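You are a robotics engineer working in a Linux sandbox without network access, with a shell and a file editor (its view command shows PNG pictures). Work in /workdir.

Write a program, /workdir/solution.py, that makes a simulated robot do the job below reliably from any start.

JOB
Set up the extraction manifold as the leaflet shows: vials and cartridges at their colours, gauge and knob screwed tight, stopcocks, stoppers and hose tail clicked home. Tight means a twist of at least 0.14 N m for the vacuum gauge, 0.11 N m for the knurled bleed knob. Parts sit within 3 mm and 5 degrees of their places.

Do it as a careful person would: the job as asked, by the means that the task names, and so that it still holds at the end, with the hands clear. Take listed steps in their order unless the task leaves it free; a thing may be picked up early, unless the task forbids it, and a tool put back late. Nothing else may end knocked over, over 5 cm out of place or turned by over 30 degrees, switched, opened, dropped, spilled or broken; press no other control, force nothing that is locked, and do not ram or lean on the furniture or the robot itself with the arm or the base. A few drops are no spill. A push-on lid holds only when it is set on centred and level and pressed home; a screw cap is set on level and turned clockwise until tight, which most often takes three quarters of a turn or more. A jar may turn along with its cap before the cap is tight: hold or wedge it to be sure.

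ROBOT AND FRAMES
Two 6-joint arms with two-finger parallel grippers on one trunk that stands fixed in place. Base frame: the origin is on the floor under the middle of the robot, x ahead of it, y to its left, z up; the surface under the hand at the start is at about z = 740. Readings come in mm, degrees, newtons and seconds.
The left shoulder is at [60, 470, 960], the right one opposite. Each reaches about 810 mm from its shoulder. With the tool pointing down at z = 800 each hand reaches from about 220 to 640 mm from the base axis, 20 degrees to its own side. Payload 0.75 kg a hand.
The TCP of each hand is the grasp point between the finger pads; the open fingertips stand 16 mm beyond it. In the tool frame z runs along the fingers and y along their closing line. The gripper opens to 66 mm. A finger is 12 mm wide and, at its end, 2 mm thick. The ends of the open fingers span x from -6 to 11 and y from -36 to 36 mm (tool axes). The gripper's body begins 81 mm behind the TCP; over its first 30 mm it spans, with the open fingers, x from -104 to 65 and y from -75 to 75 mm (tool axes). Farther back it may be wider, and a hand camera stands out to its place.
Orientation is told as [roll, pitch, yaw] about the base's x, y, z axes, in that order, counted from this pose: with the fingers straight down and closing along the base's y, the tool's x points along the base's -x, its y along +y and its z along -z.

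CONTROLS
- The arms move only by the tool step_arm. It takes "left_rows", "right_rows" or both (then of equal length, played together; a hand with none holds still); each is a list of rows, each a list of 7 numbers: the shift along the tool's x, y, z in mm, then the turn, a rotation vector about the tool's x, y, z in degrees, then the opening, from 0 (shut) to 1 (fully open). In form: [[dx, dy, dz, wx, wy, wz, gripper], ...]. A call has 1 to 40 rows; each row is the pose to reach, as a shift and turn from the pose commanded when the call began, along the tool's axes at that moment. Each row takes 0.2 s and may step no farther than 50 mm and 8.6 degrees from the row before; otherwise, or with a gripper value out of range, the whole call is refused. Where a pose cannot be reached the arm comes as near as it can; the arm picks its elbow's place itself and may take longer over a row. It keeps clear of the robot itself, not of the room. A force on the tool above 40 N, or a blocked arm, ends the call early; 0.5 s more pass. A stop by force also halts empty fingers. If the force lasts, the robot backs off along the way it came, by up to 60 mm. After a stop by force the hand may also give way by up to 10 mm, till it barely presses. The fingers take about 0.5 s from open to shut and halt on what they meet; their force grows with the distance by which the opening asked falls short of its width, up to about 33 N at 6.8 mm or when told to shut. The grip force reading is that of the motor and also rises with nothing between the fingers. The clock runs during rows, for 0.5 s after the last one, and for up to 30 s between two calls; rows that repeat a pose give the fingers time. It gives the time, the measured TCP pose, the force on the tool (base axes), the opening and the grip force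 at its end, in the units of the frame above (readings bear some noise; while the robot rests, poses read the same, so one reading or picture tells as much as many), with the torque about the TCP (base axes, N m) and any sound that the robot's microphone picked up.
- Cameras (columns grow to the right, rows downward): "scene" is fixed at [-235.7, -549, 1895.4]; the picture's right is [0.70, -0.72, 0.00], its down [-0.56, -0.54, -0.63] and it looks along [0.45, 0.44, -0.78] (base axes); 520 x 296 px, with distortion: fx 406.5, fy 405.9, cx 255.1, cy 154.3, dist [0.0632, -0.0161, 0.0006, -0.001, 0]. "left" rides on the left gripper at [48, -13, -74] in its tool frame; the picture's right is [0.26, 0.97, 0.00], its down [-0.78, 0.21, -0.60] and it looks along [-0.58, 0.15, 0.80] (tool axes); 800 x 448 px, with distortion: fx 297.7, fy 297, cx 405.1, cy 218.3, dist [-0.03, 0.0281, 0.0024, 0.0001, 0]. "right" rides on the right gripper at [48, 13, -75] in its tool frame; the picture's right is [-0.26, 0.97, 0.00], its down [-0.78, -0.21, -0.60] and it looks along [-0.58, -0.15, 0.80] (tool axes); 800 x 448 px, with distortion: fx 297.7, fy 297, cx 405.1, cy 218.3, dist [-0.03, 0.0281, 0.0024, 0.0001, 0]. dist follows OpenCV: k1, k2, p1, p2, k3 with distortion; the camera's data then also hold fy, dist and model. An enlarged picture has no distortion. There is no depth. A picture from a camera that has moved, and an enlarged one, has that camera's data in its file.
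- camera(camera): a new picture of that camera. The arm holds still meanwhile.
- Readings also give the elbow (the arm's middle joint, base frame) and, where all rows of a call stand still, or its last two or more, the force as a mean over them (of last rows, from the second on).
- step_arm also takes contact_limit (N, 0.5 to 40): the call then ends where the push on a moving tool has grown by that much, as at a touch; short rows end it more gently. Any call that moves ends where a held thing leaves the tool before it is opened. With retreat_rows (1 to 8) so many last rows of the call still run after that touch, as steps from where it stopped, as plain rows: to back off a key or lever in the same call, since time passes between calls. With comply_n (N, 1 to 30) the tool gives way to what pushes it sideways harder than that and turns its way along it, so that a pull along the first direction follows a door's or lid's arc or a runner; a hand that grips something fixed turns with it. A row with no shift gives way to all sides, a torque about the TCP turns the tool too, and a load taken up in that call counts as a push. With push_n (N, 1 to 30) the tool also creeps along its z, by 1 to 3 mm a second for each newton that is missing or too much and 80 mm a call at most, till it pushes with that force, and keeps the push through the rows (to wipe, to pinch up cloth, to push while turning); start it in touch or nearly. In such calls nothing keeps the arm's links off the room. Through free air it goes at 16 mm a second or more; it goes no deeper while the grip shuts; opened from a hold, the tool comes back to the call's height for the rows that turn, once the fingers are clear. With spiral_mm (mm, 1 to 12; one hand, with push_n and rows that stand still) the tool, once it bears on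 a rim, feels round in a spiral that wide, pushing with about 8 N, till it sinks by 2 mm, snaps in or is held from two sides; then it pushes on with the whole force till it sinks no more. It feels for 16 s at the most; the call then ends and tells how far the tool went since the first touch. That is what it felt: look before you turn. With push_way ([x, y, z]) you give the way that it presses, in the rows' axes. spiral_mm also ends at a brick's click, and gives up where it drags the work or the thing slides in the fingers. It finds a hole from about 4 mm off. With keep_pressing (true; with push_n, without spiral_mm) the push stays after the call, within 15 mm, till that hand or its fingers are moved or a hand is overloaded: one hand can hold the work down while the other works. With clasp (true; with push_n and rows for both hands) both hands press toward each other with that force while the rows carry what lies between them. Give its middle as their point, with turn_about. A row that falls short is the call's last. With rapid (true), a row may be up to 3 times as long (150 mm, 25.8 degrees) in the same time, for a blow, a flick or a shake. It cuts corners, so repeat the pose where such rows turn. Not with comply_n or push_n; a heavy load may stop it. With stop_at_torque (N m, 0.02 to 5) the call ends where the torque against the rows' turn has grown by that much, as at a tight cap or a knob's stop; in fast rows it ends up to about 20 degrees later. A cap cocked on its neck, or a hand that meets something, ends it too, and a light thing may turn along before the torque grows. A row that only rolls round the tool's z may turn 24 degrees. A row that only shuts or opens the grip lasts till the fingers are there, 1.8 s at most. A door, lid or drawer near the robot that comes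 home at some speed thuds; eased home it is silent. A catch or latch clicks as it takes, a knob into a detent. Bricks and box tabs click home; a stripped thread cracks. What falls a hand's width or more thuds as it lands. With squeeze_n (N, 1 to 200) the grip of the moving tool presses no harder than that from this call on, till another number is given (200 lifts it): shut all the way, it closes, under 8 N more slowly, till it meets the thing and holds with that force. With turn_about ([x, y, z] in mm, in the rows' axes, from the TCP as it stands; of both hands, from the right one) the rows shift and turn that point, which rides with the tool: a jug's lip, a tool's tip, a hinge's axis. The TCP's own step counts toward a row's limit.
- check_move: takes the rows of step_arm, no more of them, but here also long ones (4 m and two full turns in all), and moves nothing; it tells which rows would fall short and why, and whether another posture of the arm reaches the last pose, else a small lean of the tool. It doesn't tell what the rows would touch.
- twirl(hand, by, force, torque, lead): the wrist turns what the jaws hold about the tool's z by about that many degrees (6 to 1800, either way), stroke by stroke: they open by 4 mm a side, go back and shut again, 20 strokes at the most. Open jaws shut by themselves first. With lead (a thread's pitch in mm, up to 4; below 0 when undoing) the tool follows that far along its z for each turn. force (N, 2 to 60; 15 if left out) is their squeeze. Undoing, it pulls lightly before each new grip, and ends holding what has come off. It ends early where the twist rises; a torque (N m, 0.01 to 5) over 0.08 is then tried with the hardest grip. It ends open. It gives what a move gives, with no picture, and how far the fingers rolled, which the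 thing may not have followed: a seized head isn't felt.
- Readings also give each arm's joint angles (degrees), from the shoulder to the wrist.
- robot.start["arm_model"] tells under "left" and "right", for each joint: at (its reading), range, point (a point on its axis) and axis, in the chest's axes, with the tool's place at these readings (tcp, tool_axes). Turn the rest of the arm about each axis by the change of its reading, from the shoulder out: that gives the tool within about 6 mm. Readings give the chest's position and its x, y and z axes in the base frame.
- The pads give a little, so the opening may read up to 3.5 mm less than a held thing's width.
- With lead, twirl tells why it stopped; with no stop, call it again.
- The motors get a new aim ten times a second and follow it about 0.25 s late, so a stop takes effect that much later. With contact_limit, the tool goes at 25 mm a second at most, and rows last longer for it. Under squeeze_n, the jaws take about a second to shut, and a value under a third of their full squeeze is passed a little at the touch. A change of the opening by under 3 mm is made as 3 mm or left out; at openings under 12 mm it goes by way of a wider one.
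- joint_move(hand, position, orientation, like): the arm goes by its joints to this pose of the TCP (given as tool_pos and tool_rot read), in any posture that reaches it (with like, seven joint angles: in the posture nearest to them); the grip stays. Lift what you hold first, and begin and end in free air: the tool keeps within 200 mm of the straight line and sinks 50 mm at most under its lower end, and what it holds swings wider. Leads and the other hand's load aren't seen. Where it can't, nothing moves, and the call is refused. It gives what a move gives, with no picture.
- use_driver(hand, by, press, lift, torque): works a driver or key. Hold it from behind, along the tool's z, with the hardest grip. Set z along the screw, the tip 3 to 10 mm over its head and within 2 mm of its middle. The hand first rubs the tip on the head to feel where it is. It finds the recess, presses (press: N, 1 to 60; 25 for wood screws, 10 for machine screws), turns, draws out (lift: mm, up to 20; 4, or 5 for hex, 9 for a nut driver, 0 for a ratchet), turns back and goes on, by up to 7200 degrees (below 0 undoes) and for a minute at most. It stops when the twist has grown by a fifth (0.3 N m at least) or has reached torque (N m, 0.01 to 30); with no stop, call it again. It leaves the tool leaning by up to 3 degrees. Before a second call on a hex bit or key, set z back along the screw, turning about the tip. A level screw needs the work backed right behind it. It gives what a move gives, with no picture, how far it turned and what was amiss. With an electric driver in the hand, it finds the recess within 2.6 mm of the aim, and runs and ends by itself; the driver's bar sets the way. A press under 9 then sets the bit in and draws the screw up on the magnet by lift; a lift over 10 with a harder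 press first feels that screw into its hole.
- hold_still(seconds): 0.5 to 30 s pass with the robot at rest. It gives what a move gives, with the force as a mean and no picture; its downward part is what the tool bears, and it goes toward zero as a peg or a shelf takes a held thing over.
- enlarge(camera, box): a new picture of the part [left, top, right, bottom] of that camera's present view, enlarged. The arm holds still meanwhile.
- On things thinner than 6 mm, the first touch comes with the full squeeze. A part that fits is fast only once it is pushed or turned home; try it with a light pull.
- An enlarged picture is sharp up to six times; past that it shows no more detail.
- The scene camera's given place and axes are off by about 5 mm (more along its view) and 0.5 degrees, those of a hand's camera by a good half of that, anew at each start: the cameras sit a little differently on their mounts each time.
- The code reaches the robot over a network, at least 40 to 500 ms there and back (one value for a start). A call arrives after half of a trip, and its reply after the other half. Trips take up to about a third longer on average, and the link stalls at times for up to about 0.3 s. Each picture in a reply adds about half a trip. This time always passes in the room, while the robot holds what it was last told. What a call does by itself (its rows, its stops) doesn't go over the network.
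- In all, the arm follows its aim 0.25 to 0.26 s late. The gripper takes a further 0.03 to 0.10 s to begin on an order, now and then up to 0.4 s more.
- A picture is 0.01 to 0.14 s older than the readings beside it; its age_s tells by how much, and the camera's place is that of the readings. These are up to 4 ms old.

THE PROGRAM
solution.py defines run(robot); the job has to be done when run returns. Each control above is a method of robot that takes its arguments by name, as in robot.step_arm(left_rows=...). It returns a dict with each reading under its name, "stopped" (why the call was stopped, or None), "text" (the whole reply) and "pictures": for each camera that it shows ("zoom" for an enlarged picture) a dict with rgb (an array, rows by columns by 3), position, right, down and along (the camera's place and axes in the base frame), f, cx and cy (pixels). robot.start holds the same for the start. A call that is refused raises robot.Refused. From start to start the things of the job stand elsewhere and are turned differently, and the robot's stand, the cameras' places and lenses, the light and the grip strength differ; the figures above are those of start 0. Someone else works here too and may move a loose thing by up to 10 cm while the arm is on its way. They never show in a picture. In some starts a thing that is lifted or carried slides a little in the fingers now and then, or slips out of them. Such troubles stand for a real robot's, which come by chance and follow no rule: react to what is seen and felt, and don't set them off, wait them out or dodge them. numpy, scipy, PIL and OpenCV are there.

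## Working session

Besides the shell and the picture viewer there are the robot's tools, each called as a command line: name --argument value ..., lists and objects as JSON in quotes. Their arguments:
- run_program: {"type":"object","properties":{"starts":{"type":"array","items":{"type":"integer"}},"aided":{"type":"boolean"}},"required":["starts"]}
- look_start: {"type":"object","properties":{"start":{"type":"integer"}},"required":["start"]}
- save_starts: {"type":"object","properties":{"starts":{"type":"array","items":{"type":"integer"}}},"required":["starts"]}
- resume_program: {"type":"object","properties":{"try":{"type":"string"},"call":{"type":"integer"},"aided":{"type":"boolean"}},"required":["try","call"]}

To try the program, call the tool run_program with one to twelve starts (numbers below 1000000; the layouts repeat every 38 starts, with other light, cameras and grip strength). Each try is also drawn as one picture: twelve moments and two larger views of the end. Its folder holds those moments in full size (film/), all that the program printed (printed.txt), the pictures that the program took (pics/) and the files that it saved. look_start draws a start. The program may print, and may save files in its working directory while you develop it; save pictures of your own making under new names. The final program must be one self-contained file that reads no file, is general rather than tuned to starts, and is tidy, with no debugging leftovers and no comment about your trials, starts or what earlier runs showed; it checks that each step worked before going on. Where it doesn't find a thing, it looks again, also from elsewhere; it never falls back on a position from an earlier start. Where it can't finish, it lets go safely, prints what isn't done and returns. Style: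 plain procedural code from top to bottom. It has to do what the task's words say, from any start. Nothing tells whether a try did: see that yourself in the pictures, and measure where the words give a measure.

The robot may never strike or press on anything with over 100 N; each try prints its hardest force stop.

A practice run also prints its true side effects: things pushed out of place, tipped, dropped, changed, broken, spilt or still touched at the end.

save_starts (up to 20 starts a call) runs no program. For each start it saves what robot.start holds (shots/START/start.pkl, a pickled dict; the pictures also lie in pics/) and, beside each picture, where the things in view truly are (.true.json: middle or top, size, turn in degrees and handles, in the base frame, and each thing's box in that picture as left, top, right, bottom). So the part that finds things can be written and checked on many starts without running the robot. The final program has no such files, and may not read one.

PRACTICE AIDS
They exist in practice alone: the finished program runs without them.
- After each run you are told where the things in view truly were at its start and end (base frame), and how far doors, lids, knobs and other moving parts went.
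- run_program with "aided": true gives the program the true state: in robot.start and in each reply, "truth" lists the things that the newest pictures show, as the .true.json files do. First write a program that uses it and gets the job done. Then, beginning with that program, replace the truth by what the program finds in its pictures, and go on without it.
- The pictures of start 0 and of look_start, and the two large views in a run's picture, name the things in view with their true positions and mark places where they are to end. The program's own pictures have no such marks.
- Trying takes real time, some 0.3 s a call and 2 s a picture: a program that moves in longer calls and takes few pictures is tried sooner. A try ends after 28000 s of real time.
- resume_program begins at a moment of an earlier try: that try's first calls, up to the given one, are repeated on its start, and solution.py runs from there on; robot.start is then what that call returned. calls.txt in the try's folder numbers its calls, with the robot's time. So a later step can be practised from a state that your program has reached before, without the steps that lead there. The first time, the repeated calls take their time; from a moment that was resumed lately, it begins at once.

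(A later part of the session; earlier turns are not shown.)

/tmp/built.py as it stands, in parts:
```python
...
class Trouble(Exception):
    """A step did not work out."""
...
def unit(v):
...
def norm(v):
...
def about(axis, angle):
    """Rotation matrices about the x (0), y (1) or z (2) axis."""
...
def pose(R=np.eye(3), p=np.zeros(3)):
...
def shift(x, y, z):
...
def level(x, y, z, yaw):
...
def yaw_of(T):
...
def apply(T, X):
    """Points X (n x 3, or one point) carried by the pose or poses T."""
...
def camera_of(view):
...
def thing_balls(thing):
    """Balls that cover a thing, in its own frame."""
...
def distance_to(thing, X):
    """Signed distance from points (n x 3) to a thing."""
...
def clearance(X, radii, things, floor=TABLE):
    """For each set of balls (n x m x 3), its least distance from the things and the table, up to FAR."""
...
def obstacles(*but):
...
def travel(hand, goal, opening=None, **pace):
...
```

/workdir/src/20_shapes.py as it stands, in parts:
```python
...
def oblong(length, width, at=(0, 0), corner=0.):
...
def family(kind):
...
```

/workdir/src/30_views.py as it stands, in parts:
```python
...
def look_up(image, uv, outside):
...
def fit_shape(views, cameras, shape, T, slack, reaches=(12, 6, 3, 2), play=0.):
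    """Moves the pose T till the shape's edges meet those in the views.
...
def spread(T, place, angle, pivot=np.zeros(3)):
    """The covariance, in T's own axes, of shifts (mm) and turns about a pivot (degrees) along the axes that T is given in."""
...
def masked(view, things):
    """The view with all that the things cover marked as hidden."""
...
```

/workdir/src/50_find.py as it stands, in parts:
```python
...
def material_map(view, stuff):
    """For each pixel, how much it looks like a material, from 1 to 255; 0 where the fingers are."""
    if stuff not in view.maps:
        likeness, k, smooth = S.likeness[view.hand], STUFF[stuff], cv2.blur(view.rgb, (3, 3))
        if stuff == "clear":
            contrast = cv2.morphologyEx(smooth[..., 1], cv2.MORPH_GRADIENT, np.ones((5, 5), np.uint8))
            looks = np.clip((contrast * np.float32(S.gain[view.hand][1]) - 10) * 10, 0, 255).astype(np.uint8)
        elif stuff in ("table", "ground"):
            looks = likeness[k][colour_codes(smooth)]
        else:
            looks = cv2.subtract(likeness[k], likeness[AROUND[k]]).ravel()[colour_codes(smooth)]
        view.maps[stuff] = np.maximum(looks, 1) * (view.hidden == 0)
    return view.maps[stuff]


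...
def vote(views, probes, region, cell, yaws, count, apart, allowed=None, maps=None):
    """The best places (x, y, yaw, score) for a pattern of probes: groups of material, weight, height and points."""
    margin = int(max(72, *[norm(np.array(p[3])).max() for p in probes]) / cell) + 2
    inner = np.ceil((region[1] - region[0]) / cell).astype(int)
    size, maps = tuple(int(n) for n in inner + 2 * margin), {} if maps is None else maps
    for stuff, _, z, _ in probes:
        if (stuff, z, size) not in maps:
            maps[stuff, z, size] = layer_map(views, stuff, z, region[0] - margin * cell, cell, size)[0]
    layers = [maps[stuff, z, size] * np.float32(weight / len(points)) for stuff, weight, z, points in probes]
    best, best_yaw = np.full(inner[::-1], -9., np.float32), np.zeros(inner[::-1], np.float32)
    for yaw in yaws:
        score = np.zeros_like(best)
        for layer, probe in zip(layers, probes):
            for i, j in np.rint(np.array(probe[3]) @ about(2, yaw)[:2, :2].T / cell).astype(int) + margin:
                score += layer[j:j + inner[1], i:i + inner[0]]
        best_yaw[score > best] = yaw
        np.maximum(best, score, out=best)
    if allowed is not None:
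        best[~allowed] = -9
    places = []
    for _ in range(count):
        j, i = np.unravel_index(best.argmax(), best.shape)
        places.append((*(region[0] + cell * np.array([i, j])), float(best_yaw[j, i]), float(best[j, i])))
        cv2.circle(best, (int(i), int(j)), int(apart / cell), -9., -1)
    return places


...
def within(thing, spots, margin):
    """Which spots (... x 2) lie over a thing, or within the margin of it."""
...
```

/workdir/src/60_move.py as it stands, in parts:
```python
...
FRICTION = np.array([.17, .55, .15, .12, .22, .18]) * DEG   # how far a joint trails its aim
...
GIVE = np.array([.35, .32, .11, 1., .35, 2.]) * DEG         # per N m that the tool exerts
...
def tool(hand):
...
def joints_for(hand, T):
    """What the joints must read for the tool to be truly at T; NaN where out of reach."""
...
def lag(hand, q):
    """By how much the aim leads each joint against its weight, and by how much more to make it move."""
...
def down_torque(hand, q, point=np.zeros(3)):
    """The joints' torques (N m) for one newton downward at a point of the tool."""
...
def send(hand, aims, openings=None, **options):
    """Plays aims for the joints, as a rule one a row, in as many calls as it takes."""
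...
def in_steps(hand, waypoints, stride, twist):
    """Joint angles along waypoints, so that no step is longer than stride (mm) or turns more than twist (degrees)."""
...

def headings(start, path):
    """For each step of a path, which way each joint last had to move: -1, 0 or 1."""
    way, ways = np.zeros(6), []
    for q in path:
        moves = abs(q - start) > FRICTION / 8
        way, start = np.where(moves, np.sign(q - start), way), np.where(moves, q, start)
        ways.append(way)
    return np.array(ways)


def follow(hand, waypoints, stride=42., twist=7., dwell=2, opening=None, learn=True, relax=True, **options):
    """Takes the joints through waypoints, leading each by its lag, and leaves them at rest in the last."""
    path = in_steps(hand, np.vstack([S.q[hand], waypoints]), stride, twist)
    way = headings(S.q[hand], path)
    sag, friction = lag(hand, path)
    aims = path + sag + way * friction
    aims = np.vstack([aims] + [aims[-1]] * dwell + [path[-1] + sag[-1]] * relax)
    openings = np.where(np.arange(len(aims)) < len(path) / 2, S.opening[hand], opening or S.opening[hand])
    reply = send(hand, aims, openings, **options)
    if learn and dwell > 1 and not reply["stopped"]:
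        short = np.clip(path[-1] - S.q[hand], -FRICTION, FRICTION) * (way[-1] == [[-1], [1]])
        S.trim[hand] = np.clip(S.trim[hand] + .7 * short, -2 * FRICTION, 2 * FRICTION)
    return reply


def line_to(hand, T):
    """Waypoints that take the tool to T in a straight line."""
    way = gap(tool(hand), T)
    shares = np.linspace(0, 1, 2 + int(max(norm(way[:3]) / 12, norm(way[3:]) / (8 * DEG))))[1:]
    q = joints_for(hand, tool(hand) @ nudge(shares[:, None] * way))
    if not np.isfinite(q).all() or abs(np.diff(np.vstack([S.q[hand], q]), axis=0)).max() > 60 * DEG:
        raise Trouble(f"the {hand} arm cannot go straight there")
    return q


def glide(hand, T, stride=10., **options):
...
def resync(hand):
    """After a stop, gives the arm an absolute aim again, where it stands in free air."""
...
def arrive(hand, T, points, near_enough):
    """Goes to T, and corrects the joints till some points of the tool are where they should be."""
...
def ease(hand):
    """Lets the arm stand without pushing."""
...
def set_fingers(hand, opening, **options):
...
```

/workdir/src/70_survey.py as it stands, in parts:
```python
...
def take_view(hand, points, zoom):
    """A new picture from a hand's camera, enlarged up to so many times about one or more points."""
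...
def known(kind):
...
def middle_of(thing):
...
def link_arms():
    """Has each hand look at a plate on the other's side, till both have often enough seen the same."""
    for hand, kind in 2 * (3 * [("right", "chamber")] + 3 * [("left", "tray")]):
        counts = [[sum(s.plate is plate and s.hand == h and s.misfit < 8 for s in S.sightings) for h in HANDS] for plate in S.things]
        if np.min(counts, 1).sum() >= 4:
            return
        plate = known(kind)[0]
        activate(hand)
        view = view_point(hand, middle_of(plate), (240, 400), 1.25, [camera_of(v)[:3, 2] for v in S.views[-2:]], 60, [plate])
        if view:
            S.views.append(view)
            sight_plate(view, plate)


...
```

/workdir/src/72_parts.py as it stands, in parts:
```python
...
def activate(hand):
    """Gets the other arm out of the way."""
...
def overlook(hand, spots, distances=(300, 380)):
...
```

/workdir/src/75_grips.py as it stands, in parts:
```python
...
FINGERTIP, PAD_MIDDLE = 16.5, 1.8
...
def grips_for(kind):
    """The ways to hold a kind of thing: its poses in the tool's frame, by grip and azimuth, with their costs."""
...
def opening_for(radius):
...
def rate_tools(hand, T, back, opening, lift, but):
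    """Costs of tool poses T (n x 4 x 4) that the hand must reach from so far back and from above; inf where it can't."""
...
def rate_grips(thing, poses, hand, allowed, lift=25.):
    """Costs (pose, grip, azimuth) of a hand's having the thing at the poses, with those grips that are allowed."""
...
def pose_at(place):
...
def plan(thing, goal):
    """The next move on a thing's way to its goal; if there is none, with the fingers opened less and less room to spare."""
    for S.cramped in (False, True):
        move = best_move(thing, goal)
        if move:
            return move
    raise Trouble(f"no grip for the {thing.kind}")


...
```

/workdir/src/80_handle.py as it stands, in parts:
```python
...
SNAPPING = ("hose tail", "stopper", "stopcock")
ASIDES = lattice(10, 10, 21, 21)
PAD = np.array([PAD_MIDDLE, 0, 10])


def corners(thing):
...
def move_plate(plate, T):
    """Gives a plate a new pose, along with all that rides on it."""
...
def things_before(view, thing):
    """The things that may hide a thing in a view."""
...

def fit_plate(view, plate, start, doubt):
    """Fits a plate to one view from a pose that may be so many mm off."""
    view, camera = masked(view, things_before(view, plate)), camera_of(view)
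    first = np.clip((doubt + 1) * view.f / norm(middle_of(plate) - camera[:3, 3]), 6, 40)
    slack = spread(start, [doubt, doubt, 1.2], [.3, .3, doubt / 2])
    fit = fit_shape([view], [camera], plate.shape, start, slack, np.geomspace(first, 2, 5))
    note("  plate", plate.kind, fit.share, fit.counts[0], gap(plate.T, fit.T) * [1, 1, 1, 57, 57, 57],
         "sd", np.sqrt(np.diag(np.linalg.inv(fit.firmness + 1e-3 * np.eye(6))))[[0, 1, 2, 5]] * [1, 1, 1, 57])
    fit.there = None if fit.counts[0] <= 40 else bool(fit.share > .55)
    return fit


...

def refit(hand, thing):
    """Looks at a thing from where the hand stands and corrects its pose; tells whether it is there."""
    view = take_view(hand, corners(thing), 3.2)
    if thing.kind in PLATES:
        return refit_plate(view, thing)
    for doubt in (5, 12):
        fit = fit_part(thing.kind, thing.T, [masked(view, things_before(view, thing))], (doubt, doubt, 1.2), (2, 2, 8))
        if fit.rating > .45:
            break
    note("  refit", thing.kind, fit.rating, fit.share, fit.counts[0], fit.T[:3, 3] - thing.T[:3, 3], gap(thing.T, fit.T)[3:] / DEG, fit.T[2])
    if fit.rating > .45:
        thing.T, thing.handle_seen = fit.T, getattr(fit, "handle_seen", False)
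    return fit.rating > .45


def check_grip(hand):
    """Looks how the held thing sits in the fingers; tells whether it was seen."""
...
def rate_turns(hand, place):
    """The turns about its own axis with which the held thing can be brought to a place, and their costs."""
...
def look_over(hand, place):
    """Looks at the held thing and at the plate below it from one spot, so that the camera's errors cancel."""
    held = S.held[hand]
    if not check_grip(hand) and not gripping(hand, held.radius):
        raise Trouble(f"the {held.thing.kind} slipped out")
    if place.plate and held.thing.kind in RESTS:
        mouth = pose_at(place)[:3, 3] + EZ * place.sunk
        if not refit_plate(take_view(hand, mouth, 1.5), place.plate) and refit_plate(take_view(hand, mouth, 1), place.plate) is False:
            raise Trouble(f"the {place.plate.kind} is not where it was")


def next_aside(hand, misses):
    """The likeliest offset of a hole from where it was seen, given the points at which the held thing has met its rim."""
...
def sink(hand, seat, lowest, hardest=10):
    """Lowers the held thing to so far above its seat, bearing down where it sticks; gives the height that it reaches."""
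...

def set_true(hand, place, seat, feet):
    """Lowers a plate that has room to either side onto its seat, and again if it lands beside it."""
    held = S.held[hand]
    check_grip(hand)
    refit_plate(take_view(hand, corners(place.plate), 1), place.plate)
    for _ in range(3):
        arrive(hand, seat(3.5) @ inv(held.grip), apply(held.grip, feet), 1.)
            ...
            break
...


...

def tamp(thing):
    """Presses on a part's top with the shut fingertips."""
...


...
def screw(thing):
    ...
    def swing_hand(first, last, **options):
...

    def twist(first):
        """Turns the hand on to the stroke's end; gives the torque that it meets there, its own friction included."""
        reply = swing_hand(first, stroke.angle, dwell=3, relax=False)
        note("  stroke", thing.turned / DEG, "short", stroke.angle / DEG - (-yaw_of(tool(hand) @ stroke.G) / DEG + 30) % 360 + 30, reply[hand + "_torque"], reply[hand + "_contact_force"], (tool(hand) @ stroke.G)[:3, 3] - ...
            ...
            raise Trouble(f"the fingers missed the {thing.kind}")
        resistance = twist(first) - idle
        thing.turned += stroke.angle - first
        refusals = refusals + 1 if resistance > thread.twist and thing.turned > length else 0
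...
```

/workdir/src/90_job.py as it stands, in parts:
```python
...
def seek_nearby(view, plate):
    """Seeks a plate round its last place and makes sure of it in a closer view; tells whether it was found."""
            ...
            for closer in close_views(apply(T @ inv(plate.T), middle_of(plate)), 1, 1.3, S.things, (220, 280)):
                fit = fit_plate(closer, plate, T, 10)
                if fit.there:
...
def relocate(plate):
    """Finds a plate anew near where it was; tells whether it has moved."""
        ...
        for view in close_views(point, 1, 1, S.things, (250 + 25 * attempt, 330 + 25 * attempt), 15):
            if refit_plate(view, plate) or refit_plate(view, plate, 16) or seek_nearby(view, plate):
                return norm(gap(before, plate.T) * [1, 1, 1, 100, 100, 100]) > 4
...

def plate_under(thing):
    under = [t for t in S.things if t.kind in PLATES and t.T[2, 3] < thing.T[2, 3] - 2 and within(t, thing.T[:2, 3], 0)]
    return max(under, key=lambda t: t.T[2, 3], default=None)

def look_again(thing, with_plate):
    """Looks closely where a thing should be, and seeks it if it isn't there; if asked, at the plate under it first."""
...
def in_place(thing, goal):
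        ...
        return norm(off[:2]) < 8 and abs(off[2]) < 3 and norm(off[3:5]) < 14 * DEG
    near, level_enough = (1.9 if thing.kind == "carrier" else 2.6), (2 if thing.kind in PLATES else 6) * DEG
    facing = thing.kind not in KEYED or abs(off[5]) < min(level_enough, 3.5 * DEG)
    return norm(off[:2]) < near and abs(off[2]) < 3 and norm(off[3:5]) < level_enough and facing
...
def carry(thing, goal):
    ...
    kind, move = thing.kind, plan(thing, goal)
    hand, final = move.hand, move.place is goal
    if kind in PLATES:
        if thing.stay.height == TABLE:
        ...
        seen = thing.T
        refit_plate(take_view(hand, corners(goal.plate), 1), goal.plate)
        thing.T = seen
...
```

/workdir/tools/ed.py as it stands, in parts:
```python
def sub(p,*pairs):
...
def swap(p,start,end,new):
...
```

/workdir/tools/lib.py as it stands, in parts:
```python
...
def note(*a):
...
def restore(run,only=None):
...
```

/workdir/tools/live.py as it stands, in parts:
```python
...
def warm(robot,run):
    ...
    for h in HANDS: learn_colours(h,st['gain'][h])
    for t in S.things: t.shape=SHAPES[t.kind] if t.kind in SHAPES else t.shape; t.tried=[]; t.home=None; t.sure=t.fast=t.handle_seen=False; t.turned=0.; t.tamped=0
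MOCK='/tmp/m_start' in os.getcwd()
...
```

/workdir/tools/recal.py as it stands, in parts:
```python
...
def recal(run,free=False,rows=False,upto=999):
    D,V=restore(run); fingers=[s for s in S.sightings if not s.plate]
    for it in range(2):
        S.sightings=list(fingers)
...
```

```bash
cd /workdir; cat tools/t_survey.py; sed -n 75,160p src/50_find.py; grep -n "def restore" -A22 tools/lib.py; python -c "import numpy; print(numpy.__version__)"
```

```text
import sys; sys.path.insert(0,'/workdir/tools')
from lib import *
import lib
for run in sys.argv[1:]:
    D,V=restore(run); print(run); S.views=[v for v in V if v.f<600 and v.n<46 and (v.f>400 or v.n<9)]
    S.things=[t for t in S.things if t.kind not in RESTS]; t0=time.time(); lib.recalibrate(); print('recal',round(time.time()-t0))
    for o in D['truth']:
        for t in S.things:
            if t.kind in o['name']: print('  ',t.kind,apply(t.T,[54*(t.kind=='chamber'),0,0])[:2]-o['centre'][:2],round(yaw_of(t.T)/DEG-o['yaw'],1),end='')
    print(); lib.inspect=lambda k,p,*a: print('inspect',k,p.round()); ECHO[0]=False; os.chdir('/tmp'); out=[]
    def tf(thing,fit): thing.T=fit.T; out.append(f'{thing.kind} {fit.rating:.2f}')
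    lib.take_fit=tf; collect_parts(S.views,BENCH,.55); ECHO[0]=True; print([o for o in out if 'vial' in o or 'cartr' in o],missing(),round(time.time()-t0))
def part_probes(kind, mode, height):
    """Points inside a resting part, by material and height, and a ring of bare ground around it."""
    shape = [p for p in SHAPES[kind] if p.solid and (p.stuff != "clear" or kind == "hose tail")]
    groups = {}
    for p in shape:
        core = np.linspace(p.low, p.high, 2 * int(1 + p.half[2] / 3) + 1)[1::2]
        across = np.r_[[[0, 0]], CIRCLE[::9] * .6 * p.half[0]] if p.half[0] > 7 else np.zeros((1, 2))
        for x, y, z in apply(mode.T, [(*(p.middle[:2] + at), z) for z in core for at in across]):
            if z > 0:
                groups.setdefault(p.stuff, {}).setdefault(round(z / 6) * 6 + height, []).append((x, y))
    if kind == "gauge" and mode.name == "upright":
        groups = {"pale": {height + 36: CIRCLE[::6] * 14}, "black": {height + 24: CIRCLE[::3] * 21}}
    telling = "orange" if kind == "stopcock" else next(iter(groups))
    weights = {stuff: 1 if len(groups) == 1 else .8 if stuff == telling else .3 for stuff in groups}
    probes = [(stuff, weights[stuff] * len(points) / sum(map(len, layers.values())), z, np.array(points))
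              for stuff, layers in groups.items() for z, points in layers.items()]
    X = apply(mode.T, np.vstack([p.points for p in shape]))
    ring = CIRCLE[::3] * ((X.max(0) - X.min(0))[:2] / 2 + 9) + (X.max(0) + X.min(0))[:2] / 2
    return probes + [("ground", .4, height, ring)] + [(stuff, -weight, round(X[:, 2].mean() / 6) * 6 + height, ring * 1.15)
                                                      for stuff, weight in weights.items()]


def within(thing, spots, margin):
    """Which spots (... x 2) lie over a thing, or within the margin of it."""
    X = np.vstack([p.points for p in thing.shape])
    X = X @ (level(0, 0, 0, -yaw_of(thing.T)) @ thing.T)[:3, :3].T
    local = (spots - thing.T[:2, 3]) @ about(2, yaw_of(thing.T))[:2, :2]
    return ((local > X.min(0)[:2] - margin) & (local < X.max(0)[:2] + margin)).all(-1)


def views_of(point, views, count, but=(), axis=np.zeros(3)):
    """The views that show a point best, across an axis and from directions as unlike as can be."""
    rated = []
    for view in views:
        camera = camera_of(view)
        X = apply(inv(camera), point)
        around = pixels(view, X + np.c_[CIRCLE[::6] * 12, np.zeros(6)])
        if X[2] > 50 and not look_up(view.hidden, around, 1).any():
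            line = np.linspace(point, camera[:3, 3], 40)[3:]
            if all(distance_to(t, line).min() > 2 for t in S.things if not any(t is b for b in but)):
                sight = unit(point - camera[:3, 3])
                rated.append([min(view.f / norm(X), 5) ** .7 * (1.02 - dot(sight, axis) ** 2), sight, view])
    chosen, best = [], max([r[0] for r in rated], default=0)
    rated = [r for r in rated if r[0] > .25 * best]
    while rated and len(chosen) < count:
        _, sight, view = rated.pop(int(np.argmax([r[0] for r in rated])))
        chosen.append(view)
        for r in rated:
            r[0] *= min(1, .4 + angle_between(r[1], sight))
    return chosen


def agreement(view, T, shape):
    """How well the colours inside a shape's outline suit its materials, each of which counts alike."""
    labels, outlines = paint(view, T, shape)
    v, u = np.nonzero(labels)
    shown = view.hidden[v, u] == 0
    stuffs = np.array([0] + [STUFF[o[0]] for o in outlines])[labels[v, u]][shown]
    codes = colour_codes(view.rgb[v, u][shown])
    marks = []
    for k in set(stuffs) - {STUFF["clear"]}:
        suited = suits(view.hand, codes[stuffs == k], k, STUFF["ground"])
        if list(STUFF)[k] in COLOUR_PLACES:  # a label may hide a part of the band
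            suited = np.sort(suited)[len(suited) // 3:]
        marks.append((min(1, 4 * (stuffs == k).mean()), suited.mean()))
    marks.append((max(0, .8 - sum(w for w, _ in marks)), .6))
    return sum(w * m for w, m in marks) / sum(w for w, _ in marks)


HANDLE = np.array([(x, y, z) for x in (-1.2, 1.2) for y in (-11.3, -12.8) for z in (11, 15, 19, 23, 25)])


def find_handle(views, cameras, T):
    """The turn about its axis that puts a stopcock's handle where the views show it, and how plainly they show it."""
    rolls = np.arange(-36, 36) * 5 * DEG
    poses, shown = T @ pose(about(2, rolls)), 0
    for view, camera in zip(views, cameras):
        orange = look_up(material_map(view, "orange"), pixels(view, apply(inv(camera) @ poses, HANDLE)), 0)
        sight = unit(apply(inv(poses), camera[:3, 3])[:, None] - HANDLE)
        line = HANDLE + sight * np.arange(4, 40, 3)[:, None, None, None]
        behind = ((norm(line[..., :2]) < 6.3) & (line[..., 2] < 38)).any(0)
        shown = shown + np.where(behind | (orange == 0), 0, orange / 255 - .3).mean(1)
    best = (shown - .06 * abs(rolls)).argmax()
    return rolls[best], shown[best]


73:def restore(run,only=None):
74-    D=pickle.load(open(f'/workdir/runs/{run}/log.pkl','rb')); S.__dict__.clear(); S.__dict__.update(D['state']); S.likeness={}
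75-    for h in S.gain: learn_colours(h,S.gain[h])
76-    V=[]
77-    for d in D['views']:
78-        v=Record(**{k:x for k,x in d.items() if k not in('png','blank')}); v.maps={}; V.append(v)
79-        if 'png' in d: v.rgb=cv2.imdecode(d['png'],1); v.blank=np.unpackbits(d['blank']).reshape(448,800); v.hidden=finger_mask(v,(-1,1),3)
80-        elif only is None or v.n in only: im=cv2.imread(f'/workdir/runs/{run}/views/{v.n}.png',-1); v.rgb=im[...,:3].copy(); v.blank=im[...,3].copy(); v.hidden=finger_mask(v,(-1,1),3)
81-    S.views=[V[k] for k in D['kept']]
82-    for t in S.things: t.shape=SHAPES[t.kind] if t.kind in SHAPES else t.shape
83-    return D,V
84-def report_cal(free=True,rows=True):
85-    if free:
86-        for t in S.things:
87-            if t.kind in PLATES: t.stay.slack=spread(t.T,[100,100,10],[.1,.1,50])
88-    calibrate(8)
89-    for h in HANDS: print(h,S.errors[h]*np.r_[[57.3]*9,1,1,1,[57.3]*3])
90-    print({t.kind:np.round(t.stay.T[2,3]-t.stay.height,1).item() for t in S.things if t.kind in PLATES})
91-    for s in S.sightings:
92-        if s.plate:
93-            m=gap(s.stay.T,true_tool(s.hand,s.q)@mount(s.hand)@s.seen); 
94-            if rows: print(s.hand,s.plate.kind,round(s.misfit,1),np.r_[s.stay.T[:3,:3]@m[:3],s.stay.T[:3,:3]@m[3:]/DEG],weight_torque(s.hand,s.q)[1:3])
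95-    print('misfit',np.percentile([s.misfit for s in S.sightings],[50,80,100]))
2.3.5
```

```bash
cd /workdir; cat tools/ed.py; python - <<'E'
import sys; sys.path.insert(0,'tools')
from ed import *
sub('src/50_find.py',
("        view.maps[stuff] = np.maximum(looks, 1) * (view.hidden == 0)\n","        view.maps = {stuff: np.maximum(looks, 1) * (view.hidden == 0)}\n"),
("cell, size)[0]\n    layers","cell, size)[0].astype(np.float16)\n    layers"),
("maps[stuff, z, size] * np.float32(weight / len(points))","np.float32(maps[stuff, z, size]) * np.float32(weight / len(points))"))
E
python tools/t_mem.py 028_start6
```

```text
def sub(p,*pairs):
    p='/workdir/'+p; s=open(p).read()
    for a,b in pairs:
        assert s.count(a)>=1,(p,a)
        s=s.replace(a,b)
    open(p,'w').write(s)
def swap(p,start,end,new):
    p='/workdir/'+p; s=open(p).read(); i=s.index(start); j=s.index(end,i+1) if end else len(s)
    open(p,'w').write(s[:i]+new+s[j:])
import 83 peak 83 cpu 1
restored 33 230 peak 230 cpu 2
recal 232 peak 232 cpu 5
table 243 peak 250 cpu 5
parts [] 318 peak 334 cpu 47
```

```bash
cd /workdir; python - <<'E'
import sys; sys.path.insert(0,'tools')
from ed import *
swap('src/80_handle.py','def fit_plate(','def refit(hand','''def fit_plate(views, plate, start, doubt):
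    """Fits a plate to views from a pose that may be so many mm off."""
    views, cameras = [masked(v, things_before(v, plate)) for v in views], [camera_of(v) for v in views]
    scale = max(v.f / norm(middle_of(plate) - C[:3, 3]) for v, C in zip(views, cameras))
    reaches = np.geomspace(np.clip((doubt + 1) * scale, 6, 40), 2, 5)
    fit = fit_shape(views, cameras, plate.shape, start, spread(start, [doubt, doubt, 1.2], [.3, .3, doubt / 2]), reaches, .5 * (len(views) > 1))
    note("  plate", plate.kind, fit.share, fit.counts, gap(plate.T, fit.T) * [1, 1, 1, 57, 57, 57],
         "sd", np.sqrt(np.diag(np.linalg.inv(fit.firmness + 1e-3 * np.eye(6))))[[0, 1, 2, 5]] * [1, 1, 1, 57])
    fit.there = None if fit.counts.sum() <= 40 else bool(fit.share > .55)
    return fit


def refit_plate(views, plate, doubt=3):
    """Corrects a plate's pose; tells whether it is there, or gives None if too little of it shows."""
    lying_flat = plate.T[2, 2] > np.cos(1.5 * DEG)
    fit = fit_plate(views, plate, level(*plate.T[:2, 3], plate.stay.height, yaw_of(plate.T)) if lying_flat else plate.T, doubt)
    if fit.there:
        move_plate(plate, fit.T)
    return fit.there


''')
sub('src/80_handle.py',
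("        return refit_plate(view, thing)\n","        return refit_plate([view], thing) or thing.kind != \"chamber\" and refit_plate([view], thing, 10)\n"),
("        if not refit_plate(take_view(hand, mouth, 1.5), place.plate) and refit_plate(take_view(hand, mouth, 1), place.plate) is False:",
 "        if not refit_plate([take_view(hand, mouth, 1.5)], place.plate) and refit_plate([take_view(hand, mouth, 1)], place.plate) is False:"),
('''    if place.plate and held.thing.kind in RESTS:
''','''    if place.plate and held.thing.kind in RESTS:
'''))
swap('src/80_handle.py','def set_true(','def tamp(','''def raise_to(hand, seat):
    """Takes the held thing straight up to the height of a pose."""
    ease(hand)
    glide(hand, shift(0, 0, seat[2, 3] - S.held[hand].thing.T[2, 3]) @ tool(hand), 6, learn=False)


def entered(hand, place, depth):
    """Lowers the held plate so far into the chamber; tells whether all its corners have gone in, rather than tilted on the rim."""
    sink(hand, pose_at(place), place.sunk - depth, 5)
    seen = check_grip(hand)
    note("  corners", apply(inv(pose_at(place)) @ S.held[hand].thing.T, PLATE_FEET)[:, 2] - place.sunk)
    return seen and apply(inv(pose_at(place)) @ S.held[hand].thing.T, PLATE_FEET)[:, 2].max() < place.sunk - depth + 2.7


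def lower_in(hand, place):
    """Lowers the carrier or the cover into the chamber, edging away from the side on which it catches."""
    held, chamber = S.held[hand], place.plate

    def hover(height):
        arrive(hand, shift(0, 0, height) @ pose_at(place) @ inv(held.grip), apply(held.grip, PLATE_FEET), 1.)

    for _ in range(4):
        glide(hand, shift(0, 0, place.sunk + 12) @ pose_at(place) @ inv(held.grip), 16)
        resync(hand)
        look_over(hand, place)
        hover(place.sunk + 3.5)
        if entered(hand, place, 5) and entered(hand, place, 13):
            break
        lean = held.thing.T[:2, 2] - chamber.T[:2, 2] + S.random.normal(0, .003, 2)
        note("  missed", 0, lean / DEG)
        raise_to(hand, shift(0, 0, place.sunk + 14) @ pose_at(place))
        move_plate(chamber, shift(*2.2 * unit(lean), 0) @ chamber.T)
    else:
        raise Trouble(f"the {held.thing.kind} does not go into the chamber")
    if held.thing.kind == "cover":
        sink(hand, pose_at(place), 0)
        return
    glide(hand, shift(0, 0, 7) @ pose_at(place) @ inv(held.grip), 9, learn=False)
    check_grip(hand)
    refit_plate([take_view(hand, corners(chamber), 1)], chamber, 1.5)
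    for _ in range(3):
        hover(3.5)
        sink(hand, pose_at(place), 0)
        if norm((held.thing.T - pose_at(place))[:2, 3]) < 1:
            break


def put(hand, place):
    """Brings the held thing over a place and lowers it in, feeling for the hole where it misses."""
    held, kind = S.held[hand], S.held[hand].thing.kind
    held.place = place
    for S.cramped in sorted({S.cramped, True}):
        turns, cost = rate_turns(hand, place)
        note("  turn", cost.min())
        if np.isfinite(cost).any():
            break
    else:
        raise Trouble(f"the {kind} sits badly in the fingers")
    shallow = 0 < place.sunk < 5  # too shallow to tell by sight: the rim is felt first
    misses, mouth, aside = [], place.sunk, np.zeros(2)

    def seat(height=0.):
        return shift(*aside, height) @ pose_at(place) @ turns[cost.argmin()]

    travel(hand, joints_for(hand, seat(place.lift) @ inv(held.grip)))
    if kind in PLATES and place.plate:
        return lower_in(hand, place)
    for attempt in range(12):
        feeling = shallow and attempt % 4 == 0
        if feeling or not shallow:
            if place.lift > place.sunk + 26 or attempt:
                glide(hand, seat(place.sunk + 12) @ inv(held.grip), 16)
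            resync(hand)
            look_over(hand, place)
        aside = unit(tool(hand)[:2, 1]) * 6.5 if feeling else next_aside(hand, misses)
        glide(hand, seat(place.sunk + 8) @ inv(held.grip))
        if held.thing.T[2, 3] > seat(place.sunk + 14)[2, 3]:
            raise Trouble(f"something is in the {kind}'s way")
        arrive(hand, seat(place.sunk + 3.5) @ inv(held.grip), held.grip[None, :3, 3], (1.1 if feeling else .7) if place.plate else 2)
        height = sink(hand, seat(), max(place.sunk - 5, -3 * shallow), 0 if feeling else 10)
        miss = (held.touch - pose_at(place))[:3, 3]
        if shallow:
            mouth = np.clip(height, place.sunk - 3 if feeling else mouth, place.sunk + 4)
        if height < mouth - (1.9 if shallow else 2.3) or place.sunk == 0:
            if place.sunk > 30:
                aside = np.zeros(2)
                glide(hand, seat(7) @ inv(held.grip), 9, learn=False)
            if family(kind) == "cartridge" and place.sunk:
                set_fingers(hand, 0, squeeze_n=8)
            if place.sunk > 5:
                height = sink(hand, seat(), 2 if kind in SNAPPING else 0)
            if height < 4.5:
                return
            set_fingers(hand, 0, squeeze_n=200)
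        note("  missed", height, miss - mouth * EZ)
        misses.append(miss - mouth * EZ)
        raise_to(hand, seat(place.sunk + 6))
    raise Trouble(f"the {kind} does not go into its place")


def shove(thing):
    """Pushes a part that can't be gripped where it lies toward open ground, with the shut fingertips."""
    ways, balls, count = np.c_[CIRCLE[::2], np.zeros(18)], thing_balls(thing), 3000
    poses = pose(p=ways[:, None] * np.arange(0, 36, 7)[:, None]) @ thing.T
    room = clearance(apply(poses, balls[:, :3]).reshape(-1, len(balls), 3), balls[:, 3], obstacles(thing), 0).reshape(18, -1)
    on_table = look_up(S.table_top, (poses[:, -1, :2, 3] + 70 * ways[:, :2] - BENCH[0]) / 4, 0) > 0
    after = np.min([rate_grips(thing, poses[:, -1], h, np.isfinite(grips_for(thing.kind).cost)).min((1, 2)) for h in HANDS], 0)
    after = np.where(on_table & (room > np.minimum(room[:, :1] - 1, 2)).all(1), np.minimum(after, 30), np.inf)
    way, leans = S.random.integers(18, size=count), S.random.normal(0, .3, (2, count))
    meeting = apply(thing.T, S.random.uniform(0, HEIGHT[thing.kind], (count, 1)) * EZ) * [1, 1, 0] + (corners(thing)[:, 2].min() + 4) * EZ
    R = about(0, leans[0]) @ about(1, leans[1]) @ about(2, S.random.uniform(0, 2 * np.pi, count)) @ TOOL_DOWN
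    tools = [pose(R, meeting + ways[way] * along) @ shift(-PAD_MIDDLE, 0, -FINGERTIP) for along in (-S.random.uniform(8, 40, (count, 1)), 5, 22)]
    costs = {h: after[way] + 4 * (leans ** 2).sum(0) + sum(rate_tools(h, T, 45, 0, 25, [thing] * bool(n)) for n, T in enumerate(tools))
             for h in HANDS}
    hand = min(HANDS, key=lambda h: costs[h].min())
    k = costs[hand].argmin()
    note("shove", thing.kind, hand, costs[hand][k], after[way[k]], ways[way[k]], apply(inv(thing.T), meeting[k]), leans[:, k] / DEG)
    if not np.isfinite(costs[hand][k]):
        raise Trouble(f"there is no grip for the {thing.kind}")
    activate(hand)
    travel(hand, joints_for(hand, tools[0][k] @ shift(0, 0, -45)), opening_for(4))
    set_fingers(hand, 0, squeeze_n=200)
    arrive(hand, tools[0][k], EZ[None] * 10, 1.2)
    glide(hand, tools[2][k], 3, learn=False)
    thing.T = poses[way[k], 3]
    glide(hand, shift(0, 0, 25) @ tool(hand) @ shift(0, 0, -20), learn=False)
    set_fingers(hand, opening_for(4))


''')
sub('src/80_handle.py',
("PAD = np.array([PAD_MIDDLE, 0, 10])\n","PAD = np.array([PAD_MIDDLE, 0, 10])\nPLATE_FEET = np.c_[oblong(210, 80), np.zeros(4)]\n"),
('''    def twist(first):
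        """Turns the hand on to the stroke's end; gives the torque that it meets there, its own friction included."""
        reply = swing_hand(first, stroke.angle, dwell=3, relax=False)''',
'''    def twist(first, push=0):
        """Turns the hand on to the stroke's end; gives the torque that it meets there, its own friction included."""
        reply = swing_hand(first, stroke.angle, dwell=3, relax=False, push=push)'''),
("        resistance = twist(first) - idle\n","        resistance = twist(first, 3 * (thing.turned < 2 * np.pi)) - idle\n"))
swap('src/60_move.py','def headings(','def line_to(','''def headings(start, path):
    """For each step of a path, which way each joint has lately had to move: -1, 0 or 1."""
    way, idle, ways = np.zeros(6), np.zeros(6), []
    for q in path:
        moves = abs(q - start) > FRICTION / 8
        way, start, idle = np.where(moves, np.sign(q - start), way), np.where(moves, q, start), np.where(moves, 0, idle + 1)
        ways.append(way * (idle < 5))  # a joint that is led for long creeps after its aim
    return np.array(ways)


def follow(hand, waypoints, stride=42., twist=7., dwell=2, opening=None, learn=True, relax=True, push=0.):
    """Takes the joints through waypoints, leading each by its lag, and leaves them at rest in the last."""
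    path = in_steps(hand, np.vstack([S.q[hand], waypoints]), stride, twist)
    way = headings(S.q[hand], path)
    sag, friction = lag(hand, path)
    aims = path + sag + way * friction + push * GIVE * down_torque(hand, path)
    aims = np.vstack([aims] + [aims[-1]] * dwell + [path[-1] + sag[-1]] * relax)
    openings = np.where(np.arange(len(aims)) < len(path) / 2, S.opening[hand], opening or S.opening[hand])
    reply = send(hand, aims, openings)
    if learn and dwell > 1 and not reply["stopped"]:
        short = np.clip(path[-1] - S.q[hand], -FRICTION, FRICTION) * (way[-1] == [[-1], [1]])
        S.trim[hand] = np.clip(S.trim[hand] + .7 * short, -2 * FRICTION, 2 * FRICTION)
    return reply


''')
sub('src/75_grips.py',
('''        if move:
            return move
    raise Trouble(f"no grip for the {thing.kind}")
''','''        if move:
            return move
    return None
'''))
sub('src/90_job.py',
("fit = fit_plate(closer, plate, T, 10)","fit = fit_plate([closer], plate, T, 10)"),
("            if refit_plate(view, plate) or refit_plate(view, plate, 16) or seek_nearby(view, plate):",
 "            if refit_plate([view], plate, 10 if plate.kind == \"chamber\" else 3) or refit_plate([view], plate, 16) or seek_nearby(view, plate):"),
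('''def plate_under(thing):
    under = [t for t in S.things if t.kind in PLATES and t.T[2, 3] < thing.T[2, 3] - 2 and within(t, thing.T[:2, 3], 0)]
''','''def pin_down(hand, chamber):
    """Measures the chamber's pose from three sides, since one view may take the inner edge of a glass wall for the outer."""
    for _ in range(3):
        views = overlook(hand, [apply(chamber.T, [x, 0, 0])[:2] for x in (70, 10, 40)])
        if views and refit_plate(views, chamber, 10):
            return
        relocate(chamber)


def plate_under(thing):
    kinds = ["chamber"] if thing.kind in PLATES else PLATES
    under = [t for t in S.things if t.kind in kinds and t.T[2, 3] < thing.T[2, 3] - 2 and within(t, thing.T[:2, 3], 0)]
'''),
('''    near, level_enough = (1.9 if thing.kind == "carrier" else 2.6), (2 if thing.kind in PLATES else 6) * DEG
''','''    if thing.kind == "cover":  # it can't lie level at this height but with its plug in the chamber
        return norm(off[:2]) < 7 and abs(off[2]) < 3 and norm(off[3:5]) < 1.5 * DEG and abs(off[5]) < 4 * DEG
    near, level_enough = (1.9, 2 * DEG) if thing.kind == "carrier" else (2.6, 6 * DEG)
'''),
('''    hand, final = move.hand, move.place is goal
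''','''    if not move and kind in PLATES:
        raise Trouble(f"there is no grip for the {kind}")
    if not move:
        shove(thing)
        look_again(thing, False)
        return False
    hand, final = move.hand, move.place is goal
'''),
('''        activate(hand)
        travel(hand, joints_for(hand, shift(0, 0, goal.lift) @ pose_at(goal) @ inv(move.G)))
        if not refit(hand, goal.plate):
            relocate(goal.plate)
''','''        pin_down(hand, goal.plate)
'''),
("refit_plate(take_view(hand, corners(goal.plate), 1), goal.plate)","refit_plate([take_view(hand, corners(goal.plate), 1)], goal.plate, 1.5 if kind in PLATES else 3)"))
sub('src/80_handle.py',("refit_plate([view], thing) or thing.kind != \"chamber\" and refit_plate([view], thing, 10)","refit_plate([view], thing)"))
E
grep -n "refit_plate\|fit_plate\|follow(" src/*.py | grep -v "^src/80_handle.py.*def " | cut -c1-170; grep -n "def view_point" -A32 src/70_survey.py
```

```text
src/60_move.py:115:def follow(hand, waypoints, stride=42., twist=7., dwell=2, opening=None, learn=True, relax=True, push=0.):
src/60_move.py:141:    reply = follow(hand, line_to(hand, T), stride, 4., **options)
src/65_room.py:171:    reply = follow(hand, np.array(find_way(hand, goal, max(S.width[hand], opening or 0))), opening=opening, **pace)
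src/80_handle.py:47:    fit = fit_plate(views, plate, level(*plate.T[:2, 3], plate.stay.height, yaw_of(plate.T)) if lying_flat else plate.T, doubt)
src/80_handle.py:57:        return refit_plate([view], thing)
src/80_handle.py:176:        if not refit_plate([take_view(hand, mouth, 1.5)], place.plate) and refit_plate([take_view(hand, mouth, 1)], place.plate) is False:
src/80_handle.py:271:    refit_plate([take_view(hand, corners(chamber), 1)], chamber, 1.5)
src/80_handle.py:430:        reply = follow(hand, arc, 42, 8, learn=False, **options)
src/85_slide.py:68:            if gripping(hand, 4.3) and not follow(hand, joints_for(hand, slide.way @ slide.grip), 5, 2, learn=False)["stopped"]:
src/90_job.py:13:                fit = fit_plate([closer], plate, T, 10)
src/90_job.py:27:            if refit_plate([view], plate, 10 if plate.kind == "chamber" else 3) or refit_plate([view], plate, 16) or seek_nearby(view, plate):
src/90_job.py:36:        if views and refit_plate(views, chamber, 10):
src/90_job.py:120:        follow(hand, q[room_at(hand, q).argmax()][None], 7, learn=False)
src/90_job.py:197:        refit_plate([take_view(hand, corners(goal.plate), 1)], goal.plate, 1.5 if kind in PLATES else 3)
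49:def view_point(hand, point, distances, zoom, unlike=(), steepest=50, but=(), best=0):
50-    """Looks at a point from a handy place, in a direction unlike those given. None if the arm can't."""
51-    q, sight = viewpoints(hand, point, distances, steepest, but=but)
52-    cost = effort(hand, q) + (5 if best else 1.5) * abs(angle_between(sight, -EZ) - best * DEG)
53-    for earlier in unlike:
54-        cost = cost + 8 * np.maximum(40 * DEG - angle_between(sight, earlier), 0)
55-    for k in cost.argsort()[:3]:
56-        if got_to(hand, q[k]):
57-            view = take_view(hand, point, zoom)
58-            view.sight = sight[k]
59-            return view
60-
61-
62-def table_gain(views):
63-    """The factors that turn the table's colour in these views into the usual one."""
64-    colours = []
65-    for view in views:
66-        spots = np.c_[lattice(300, 700, 30, 60, (430, 250 * SIDE[view.hand])), np.full(1800, TABLE)]
67-        uv = pixels(view, apply(inv(camera_of(view)), spots))
68-        colours.append(sample(view.rgb, uv)[look_up(view.hidden, uv, 1) == 0] + 1.)
69-    colours = np.vstack(colours)
70-    colours = colours[colours.sum(1) > np.percentile(colours.sum(1), 35)]
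71-    blueness = colours[:, 2] / colours[:, 0]
72-    return TABLE_TINT / np.median(colours[blueness > np.percentile(blueness, 45)], 0)
73-
74-
75-def sight_fingers(hand):
76-    """Tells from the open fingertips how the camera sits on the hand."""
77-    view = take_view(hand, apply(tool(hand), [2, 0, 12]), 2.6)
78-    view.hidden = view.blank
79-    blades = [finger(side, view.width)[0] for side in (-1, 1)]
80-    fit = fit_shape([view], [mount(hand)], blades, np.eye(4), spread(np.eye(4), 6, .3), (60, 30, 12, 6, 3, 2))
81-    if fit.share > .65:
```

```bash
cd /workdir; python - <<'E'
import sys; sys.path.insert(0,'tools')
from ed import *
sub('src/90_job.py',
('''    if not move and kind in PLATES:
        raise Trouble(f"there is no grip for the {kind}")
    if not move:
        shove(thing)
        look_again(thing, False)
        return False
''','''    if not move:
        if kind in RESTS and thing.mode and not thing.mode.sunk:
            shove(thing)
        raise Trouble(f"there is no grip for the {kind}")
'''))
sub('src/80_handle.py',('''        raise Trouble(f"there is no grip for the {thing.kind}")
    activate(hand)
    travel(hand, joints_for(hand, tools[0][k]''','''        return
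    activate(hand)
    travel(hand, joints_for(hand, tools[0][k]'''))
E
cat > tools/t_shove.py <<'E'
import sys; sys.path.insert(0,'/workdir/tools')
from lib import *
import lib
os.chdir('/tmp')
class Stop(Exception): pass
def act(h): raise Stop
lib.activate=act
for run,kind in (('028_start2','stopcock'),('028_start13','gauge')):
    D,V=restore(run,[]); S.grips={}
    for h in HANDS: S.q[h]=joints_for(h,pose(about(2,SIDE[h]*.5)@TOOL_DOWN,PARKING[h]))
    t=[t for t in known(kind) if not t.home][0]; print(kind,t.T[:3,3],t.T[:3,2],t.mode.name)
    for k in range(3):
        t0=time.time(); S.cramped=True
        try: shove(t)
        except Stop: pass
        print(round(time.time()-t0,1))
E
python tools/t_shove.py
```

```text
stopcock [ 380.55 -154.14  745.93] [ 1.    0.03 -0.  ] lying
0 shove stopcock right 35.84 30.00 [1. 0. 0.] [-2.08 -0.64 25.57] [-8.57 -1.69]
4.5
0 shove stopcock right 36.33 30.00 [-1.  0.  0.] [-2.08 -0.64 28.98] [-11.08  -0.21]
1.2
0 shove stopcock right 35.64 30.00 [-1.  0.  0.] [-2.08 -0.64 29.41] [-11.23   7.38]
1.2
gauge [577.   131.61 745.98] [-0.37 -0.66  0.65] leaning
0 shove gauge left inf inf [ 0.17 -0.99  0.  ] [ 9.1  -0.29  6.65] [ 3.7  43.68]
1.4
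0 shove gauge left inf 2.66 [ 0.94 -0.34  0.  ] [ 3.69 -0.12  0.32] [-10.34  10.76]
1.2
0 shove gauge left inf inf [-0.77 -0.64  0.  ] [18.14 -0.57 17.21] [  4.93 -42.62]
1.1
```

```bash
cd /workdir; python - <<'E'
import sys; sys.path.insert(0,'tools')
from ed import *
swap('src/80_handle.py','def shove(','def tamp(','''def plan_shove(thing, pushed):
    """The best way for the shut fingertips to push a part, or else its neighbour, so that the part can be gripped."""
    ways, floor = np.c_[CIRCLE[::2], np.zeros(18)], corners(thing)[:, 2].min()
    allowed = np.isfinite(grips_for(thing.kind).cost)
    after = np.min([rate_grips(thing, pose(p=22 * ways) @ thing.T, h, allowed).min((1, 2)) for h in HANDS], 0)
    k, starts = S.random.integers(18, size=200000), np.c_[middle_of(thing)[:2] + S.random.uniform(-65, 65, (200000, 2)), np.full(200000, floor + 4)]
    pushes = ways[k] * (1 if pushed is thing else -1)
    meets = np.isfinite(after[k]) & (distance_to(pushed, starts) > 3) & (distance_to(pushed, starts + 13 * pushes) < 0)
    k, starts, pushes = k[meets][:3000], starts[meets][:3000], pushes[meets][:3000]
    leans = S.random.normal(0, .3, (2, len(k)))
    R = about(0, leans[0]) @ about(1, leans[1]) @ about(2, S.random.uniform(0, 2 * np.pi, len(k))) @ TOOL_DOWN
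    tools = np.array([pose(R, starts + along * pushes) @ shift(-PAD_MIDDLE, 0, -FINGERTIP) for along in (0, 15, 30)])
    shoves = []
    for hand in HANDS if len(k) else ():
        cost = after[k] + 4 * (leans ** 2).sum(0) + sum(rate_tools(hand, T, 45, 0, 25, [pushed] * bool(n)) for n, T in enumerate(tools))
        shoves.append(Record(cost=cost.min() + 6 * (pushed is not thing), hand=hand, tools=tools[:, cost.argmin()], pushed=pushed))
        note("shove", pushed.kind, hand, len(k), cost.min(), after[k[cost.argmin()]], pushes[cost.argmin()], starts[cost.argmin()] - middle_of(thing), leans[:, cost.argmin()] / DEG)
    return shoves


def shove(thing):
    """Makes room for the fingers round a part that can't be gripped as it lies; gives what was pushed."""
    loose = [t for t in S.things if t is not thing and t.T[2, 3] < TABLE + 16 and (t.kind == "tray" and t.shoves < 2 or t.kind in RESTS and not t.mode.sunk)]
    loose = [t for t in loose if distance_to(t, corners(thing)).min() < 20 and not within(t, middle_of(thing)[:2], 0)]
    best = min([s for pushed in [thing, *loose] for s in plan_shove(thing, pushed)], key=lambda s: s.cost, default=None)
    if not best or not np.isfinite(best.cost):
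        return None
    hand, (first, _, last) = best.hand, best.tools
    activate(hand)
    travel(hand, joints_for(hand, first @ shift(0, 0, -45)), opening_for(4))
    set_fingers(hand, 0, squeeze_n=200)
    arrive(hand, first, EZ[None] * 10, 1.2)
    best.pushed.shoves += 1
    glide(hand, last, 3, learn=False)
    glide(hand, shift(0, 0, 25) @ tool(hand) @ shift(0, 0, -20), learn=False)
    set_fingers(hand, opening_for(4))
    return best.pushed


''')
sub('src/90_job.py',
('''        if kind in RESTS and thing.mode and not thing.mode.sunk:
            shove(thing)
''','''        pushed = kind in RESTS and thing.mode and not thing.mode.sunk and shove(thing)
        if pushed and pushed is not thing:
            look_again(pushed, False)
'''))
E
grep -n "def new_thing" -A6 src/*.py; grep -n "Record(kind" src/*.py | cut -c1-200
```

```text
src/70_survey.py:131:def new_thing(kind):
src/70_survey.py-132-    return Record(kind=kind, shape=SHAPES[kind], home=None, tried=[], sure=False, fast=False, handle_seen=False, turned=0., tamped=0)
src/70_survey.py-133-
src/70_survey.py-134-
src/70_survey.py-135-def known(kind):
src/70_survey.py-136-    return [t for t in S.things if t.kind == kind]
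src/70_survey.py-137-
src/70_survey.py:132:    return Record(kind=kind, shape=SHAPES[kind], home=None, tried=[], sure=False, fast=False, handle_seen=False, turned=0., tamped=0)
src/72_parts.py:58:        S.things.append(Record(kind="leaflet", T=best.T, shape=SHAPES["leaflet"]))
```

```bash
cd /workdir; python - <<'E'
import sys; sys.path.insert(0,'tools')
from ed import *
sub('src/70_survey.py',("turned=0., tamped=0)","turned=0., tamped=0, shoves=0)"))
sub('src/80_handle.py',
('''def plan_shove(''','''def lies_loose(thing):
    return thing.kind in RESTS and not (thing.mode and thing.mode.sunk) and not within(known("chamber")[0], middle_of(thing)[:2], 0)


def plan_shove('''),
('''    loose = [t for t in S.things if t is not thing and t.T[2, 3] < TABLE + 16 and (t.kind == "tray" and t.shoves < 2 or t.kind in RESTS and not t.mode.sunk)]
''','''    loose = [t for t in S.things if t is not thing and (lies_loose(t) or t.kind == "tray" and t.shoves < 2)]
'''))
sub('src/90_job.py',("kind in RESTS and thing.mode and not thing.mode.sunk and shove(thing)","lies_loose(thing) and shove(thing)"))
sub('tools/live.py',("t.tamped=0","t.tamped=0; t.shoves=0"))
sub('tools/t_shove.py',("S.grips={}\n","S.grips={}\n    for t in S.things: t.shoves=0\n"),("range(3)","range(2)"))
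E
python tools/t_shove.py
```

```text
stopcock [ 380.55 -154.14  745.93] [ 1.    0.03 -0.  ] lying
0 shove stopcock left 1235 inf 1.37 [0.77 0.64 0.  ] [-14.5  -12.67  -2.18] [-7.53 -5.  ]
0 shove stopcock right 1235 7.24 3.01 [0.94 0.34 0.  ] [-20.27   6.42  -2.18] [-3.07  3.23]
0 shove tray left 3000 inf 1.39 [-0.17 -0.99 -0.  ] [46.6   3.69 -2.18] [-20.01  20.46]
0 shove tray right 3000 5.12 1.35 [-0.5  -0.87 -0.  ] [-54.36   2.41  -2.18] [-7.16 -2.58]
6.4
0 shove stopcock left 1244 inf 1.38 [-0.5   0.87  0.  ] [  9.31 -15.48  -2.18] [-15.08   3.81]
0 shove stopcock right 1244 7.60 3.01 [0.94 0.34 0.  ] [-18.35   6.81  -2.18] [5.58 3.57]
0 shove tray left 3000 inf 1.35 [-0.5  -0.87 -0.  ] [45.64 -0.17 -2.18] [34.1  29.46]
0 shove tray right 3000 5.03 1.35 [-0.5  -0.87 -0.  ] [-53.31   3.28  -2.18] [-0.51 -3.14]
2.7
gauge [577.   131.61 745.98] [-0.37 -0.66  0.65] leaning
0 shove gauge left 514 inf 4.01 [0.94 0.34 0.  ] [-22.05 -11.94 -14.63] [ 8.86 21.52]
0 shove gauge right 514 inf 4.01 [0.94 0.34 0.  ] [-22.05 -11.94 -14.63] [ 8.86 21.52]
0.9
0 shove gauge left 552 inf 3.27 [0.77 0.64 0.  ] [-20.96 -18.61 -14.63] [-13.1  -33.83]
0 shove gauge right 552 inf 3.27 [0.77 0.64 0.  ] [-20.96 -18.61 -14.63] [-13.1  -33.83]
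0.9
```

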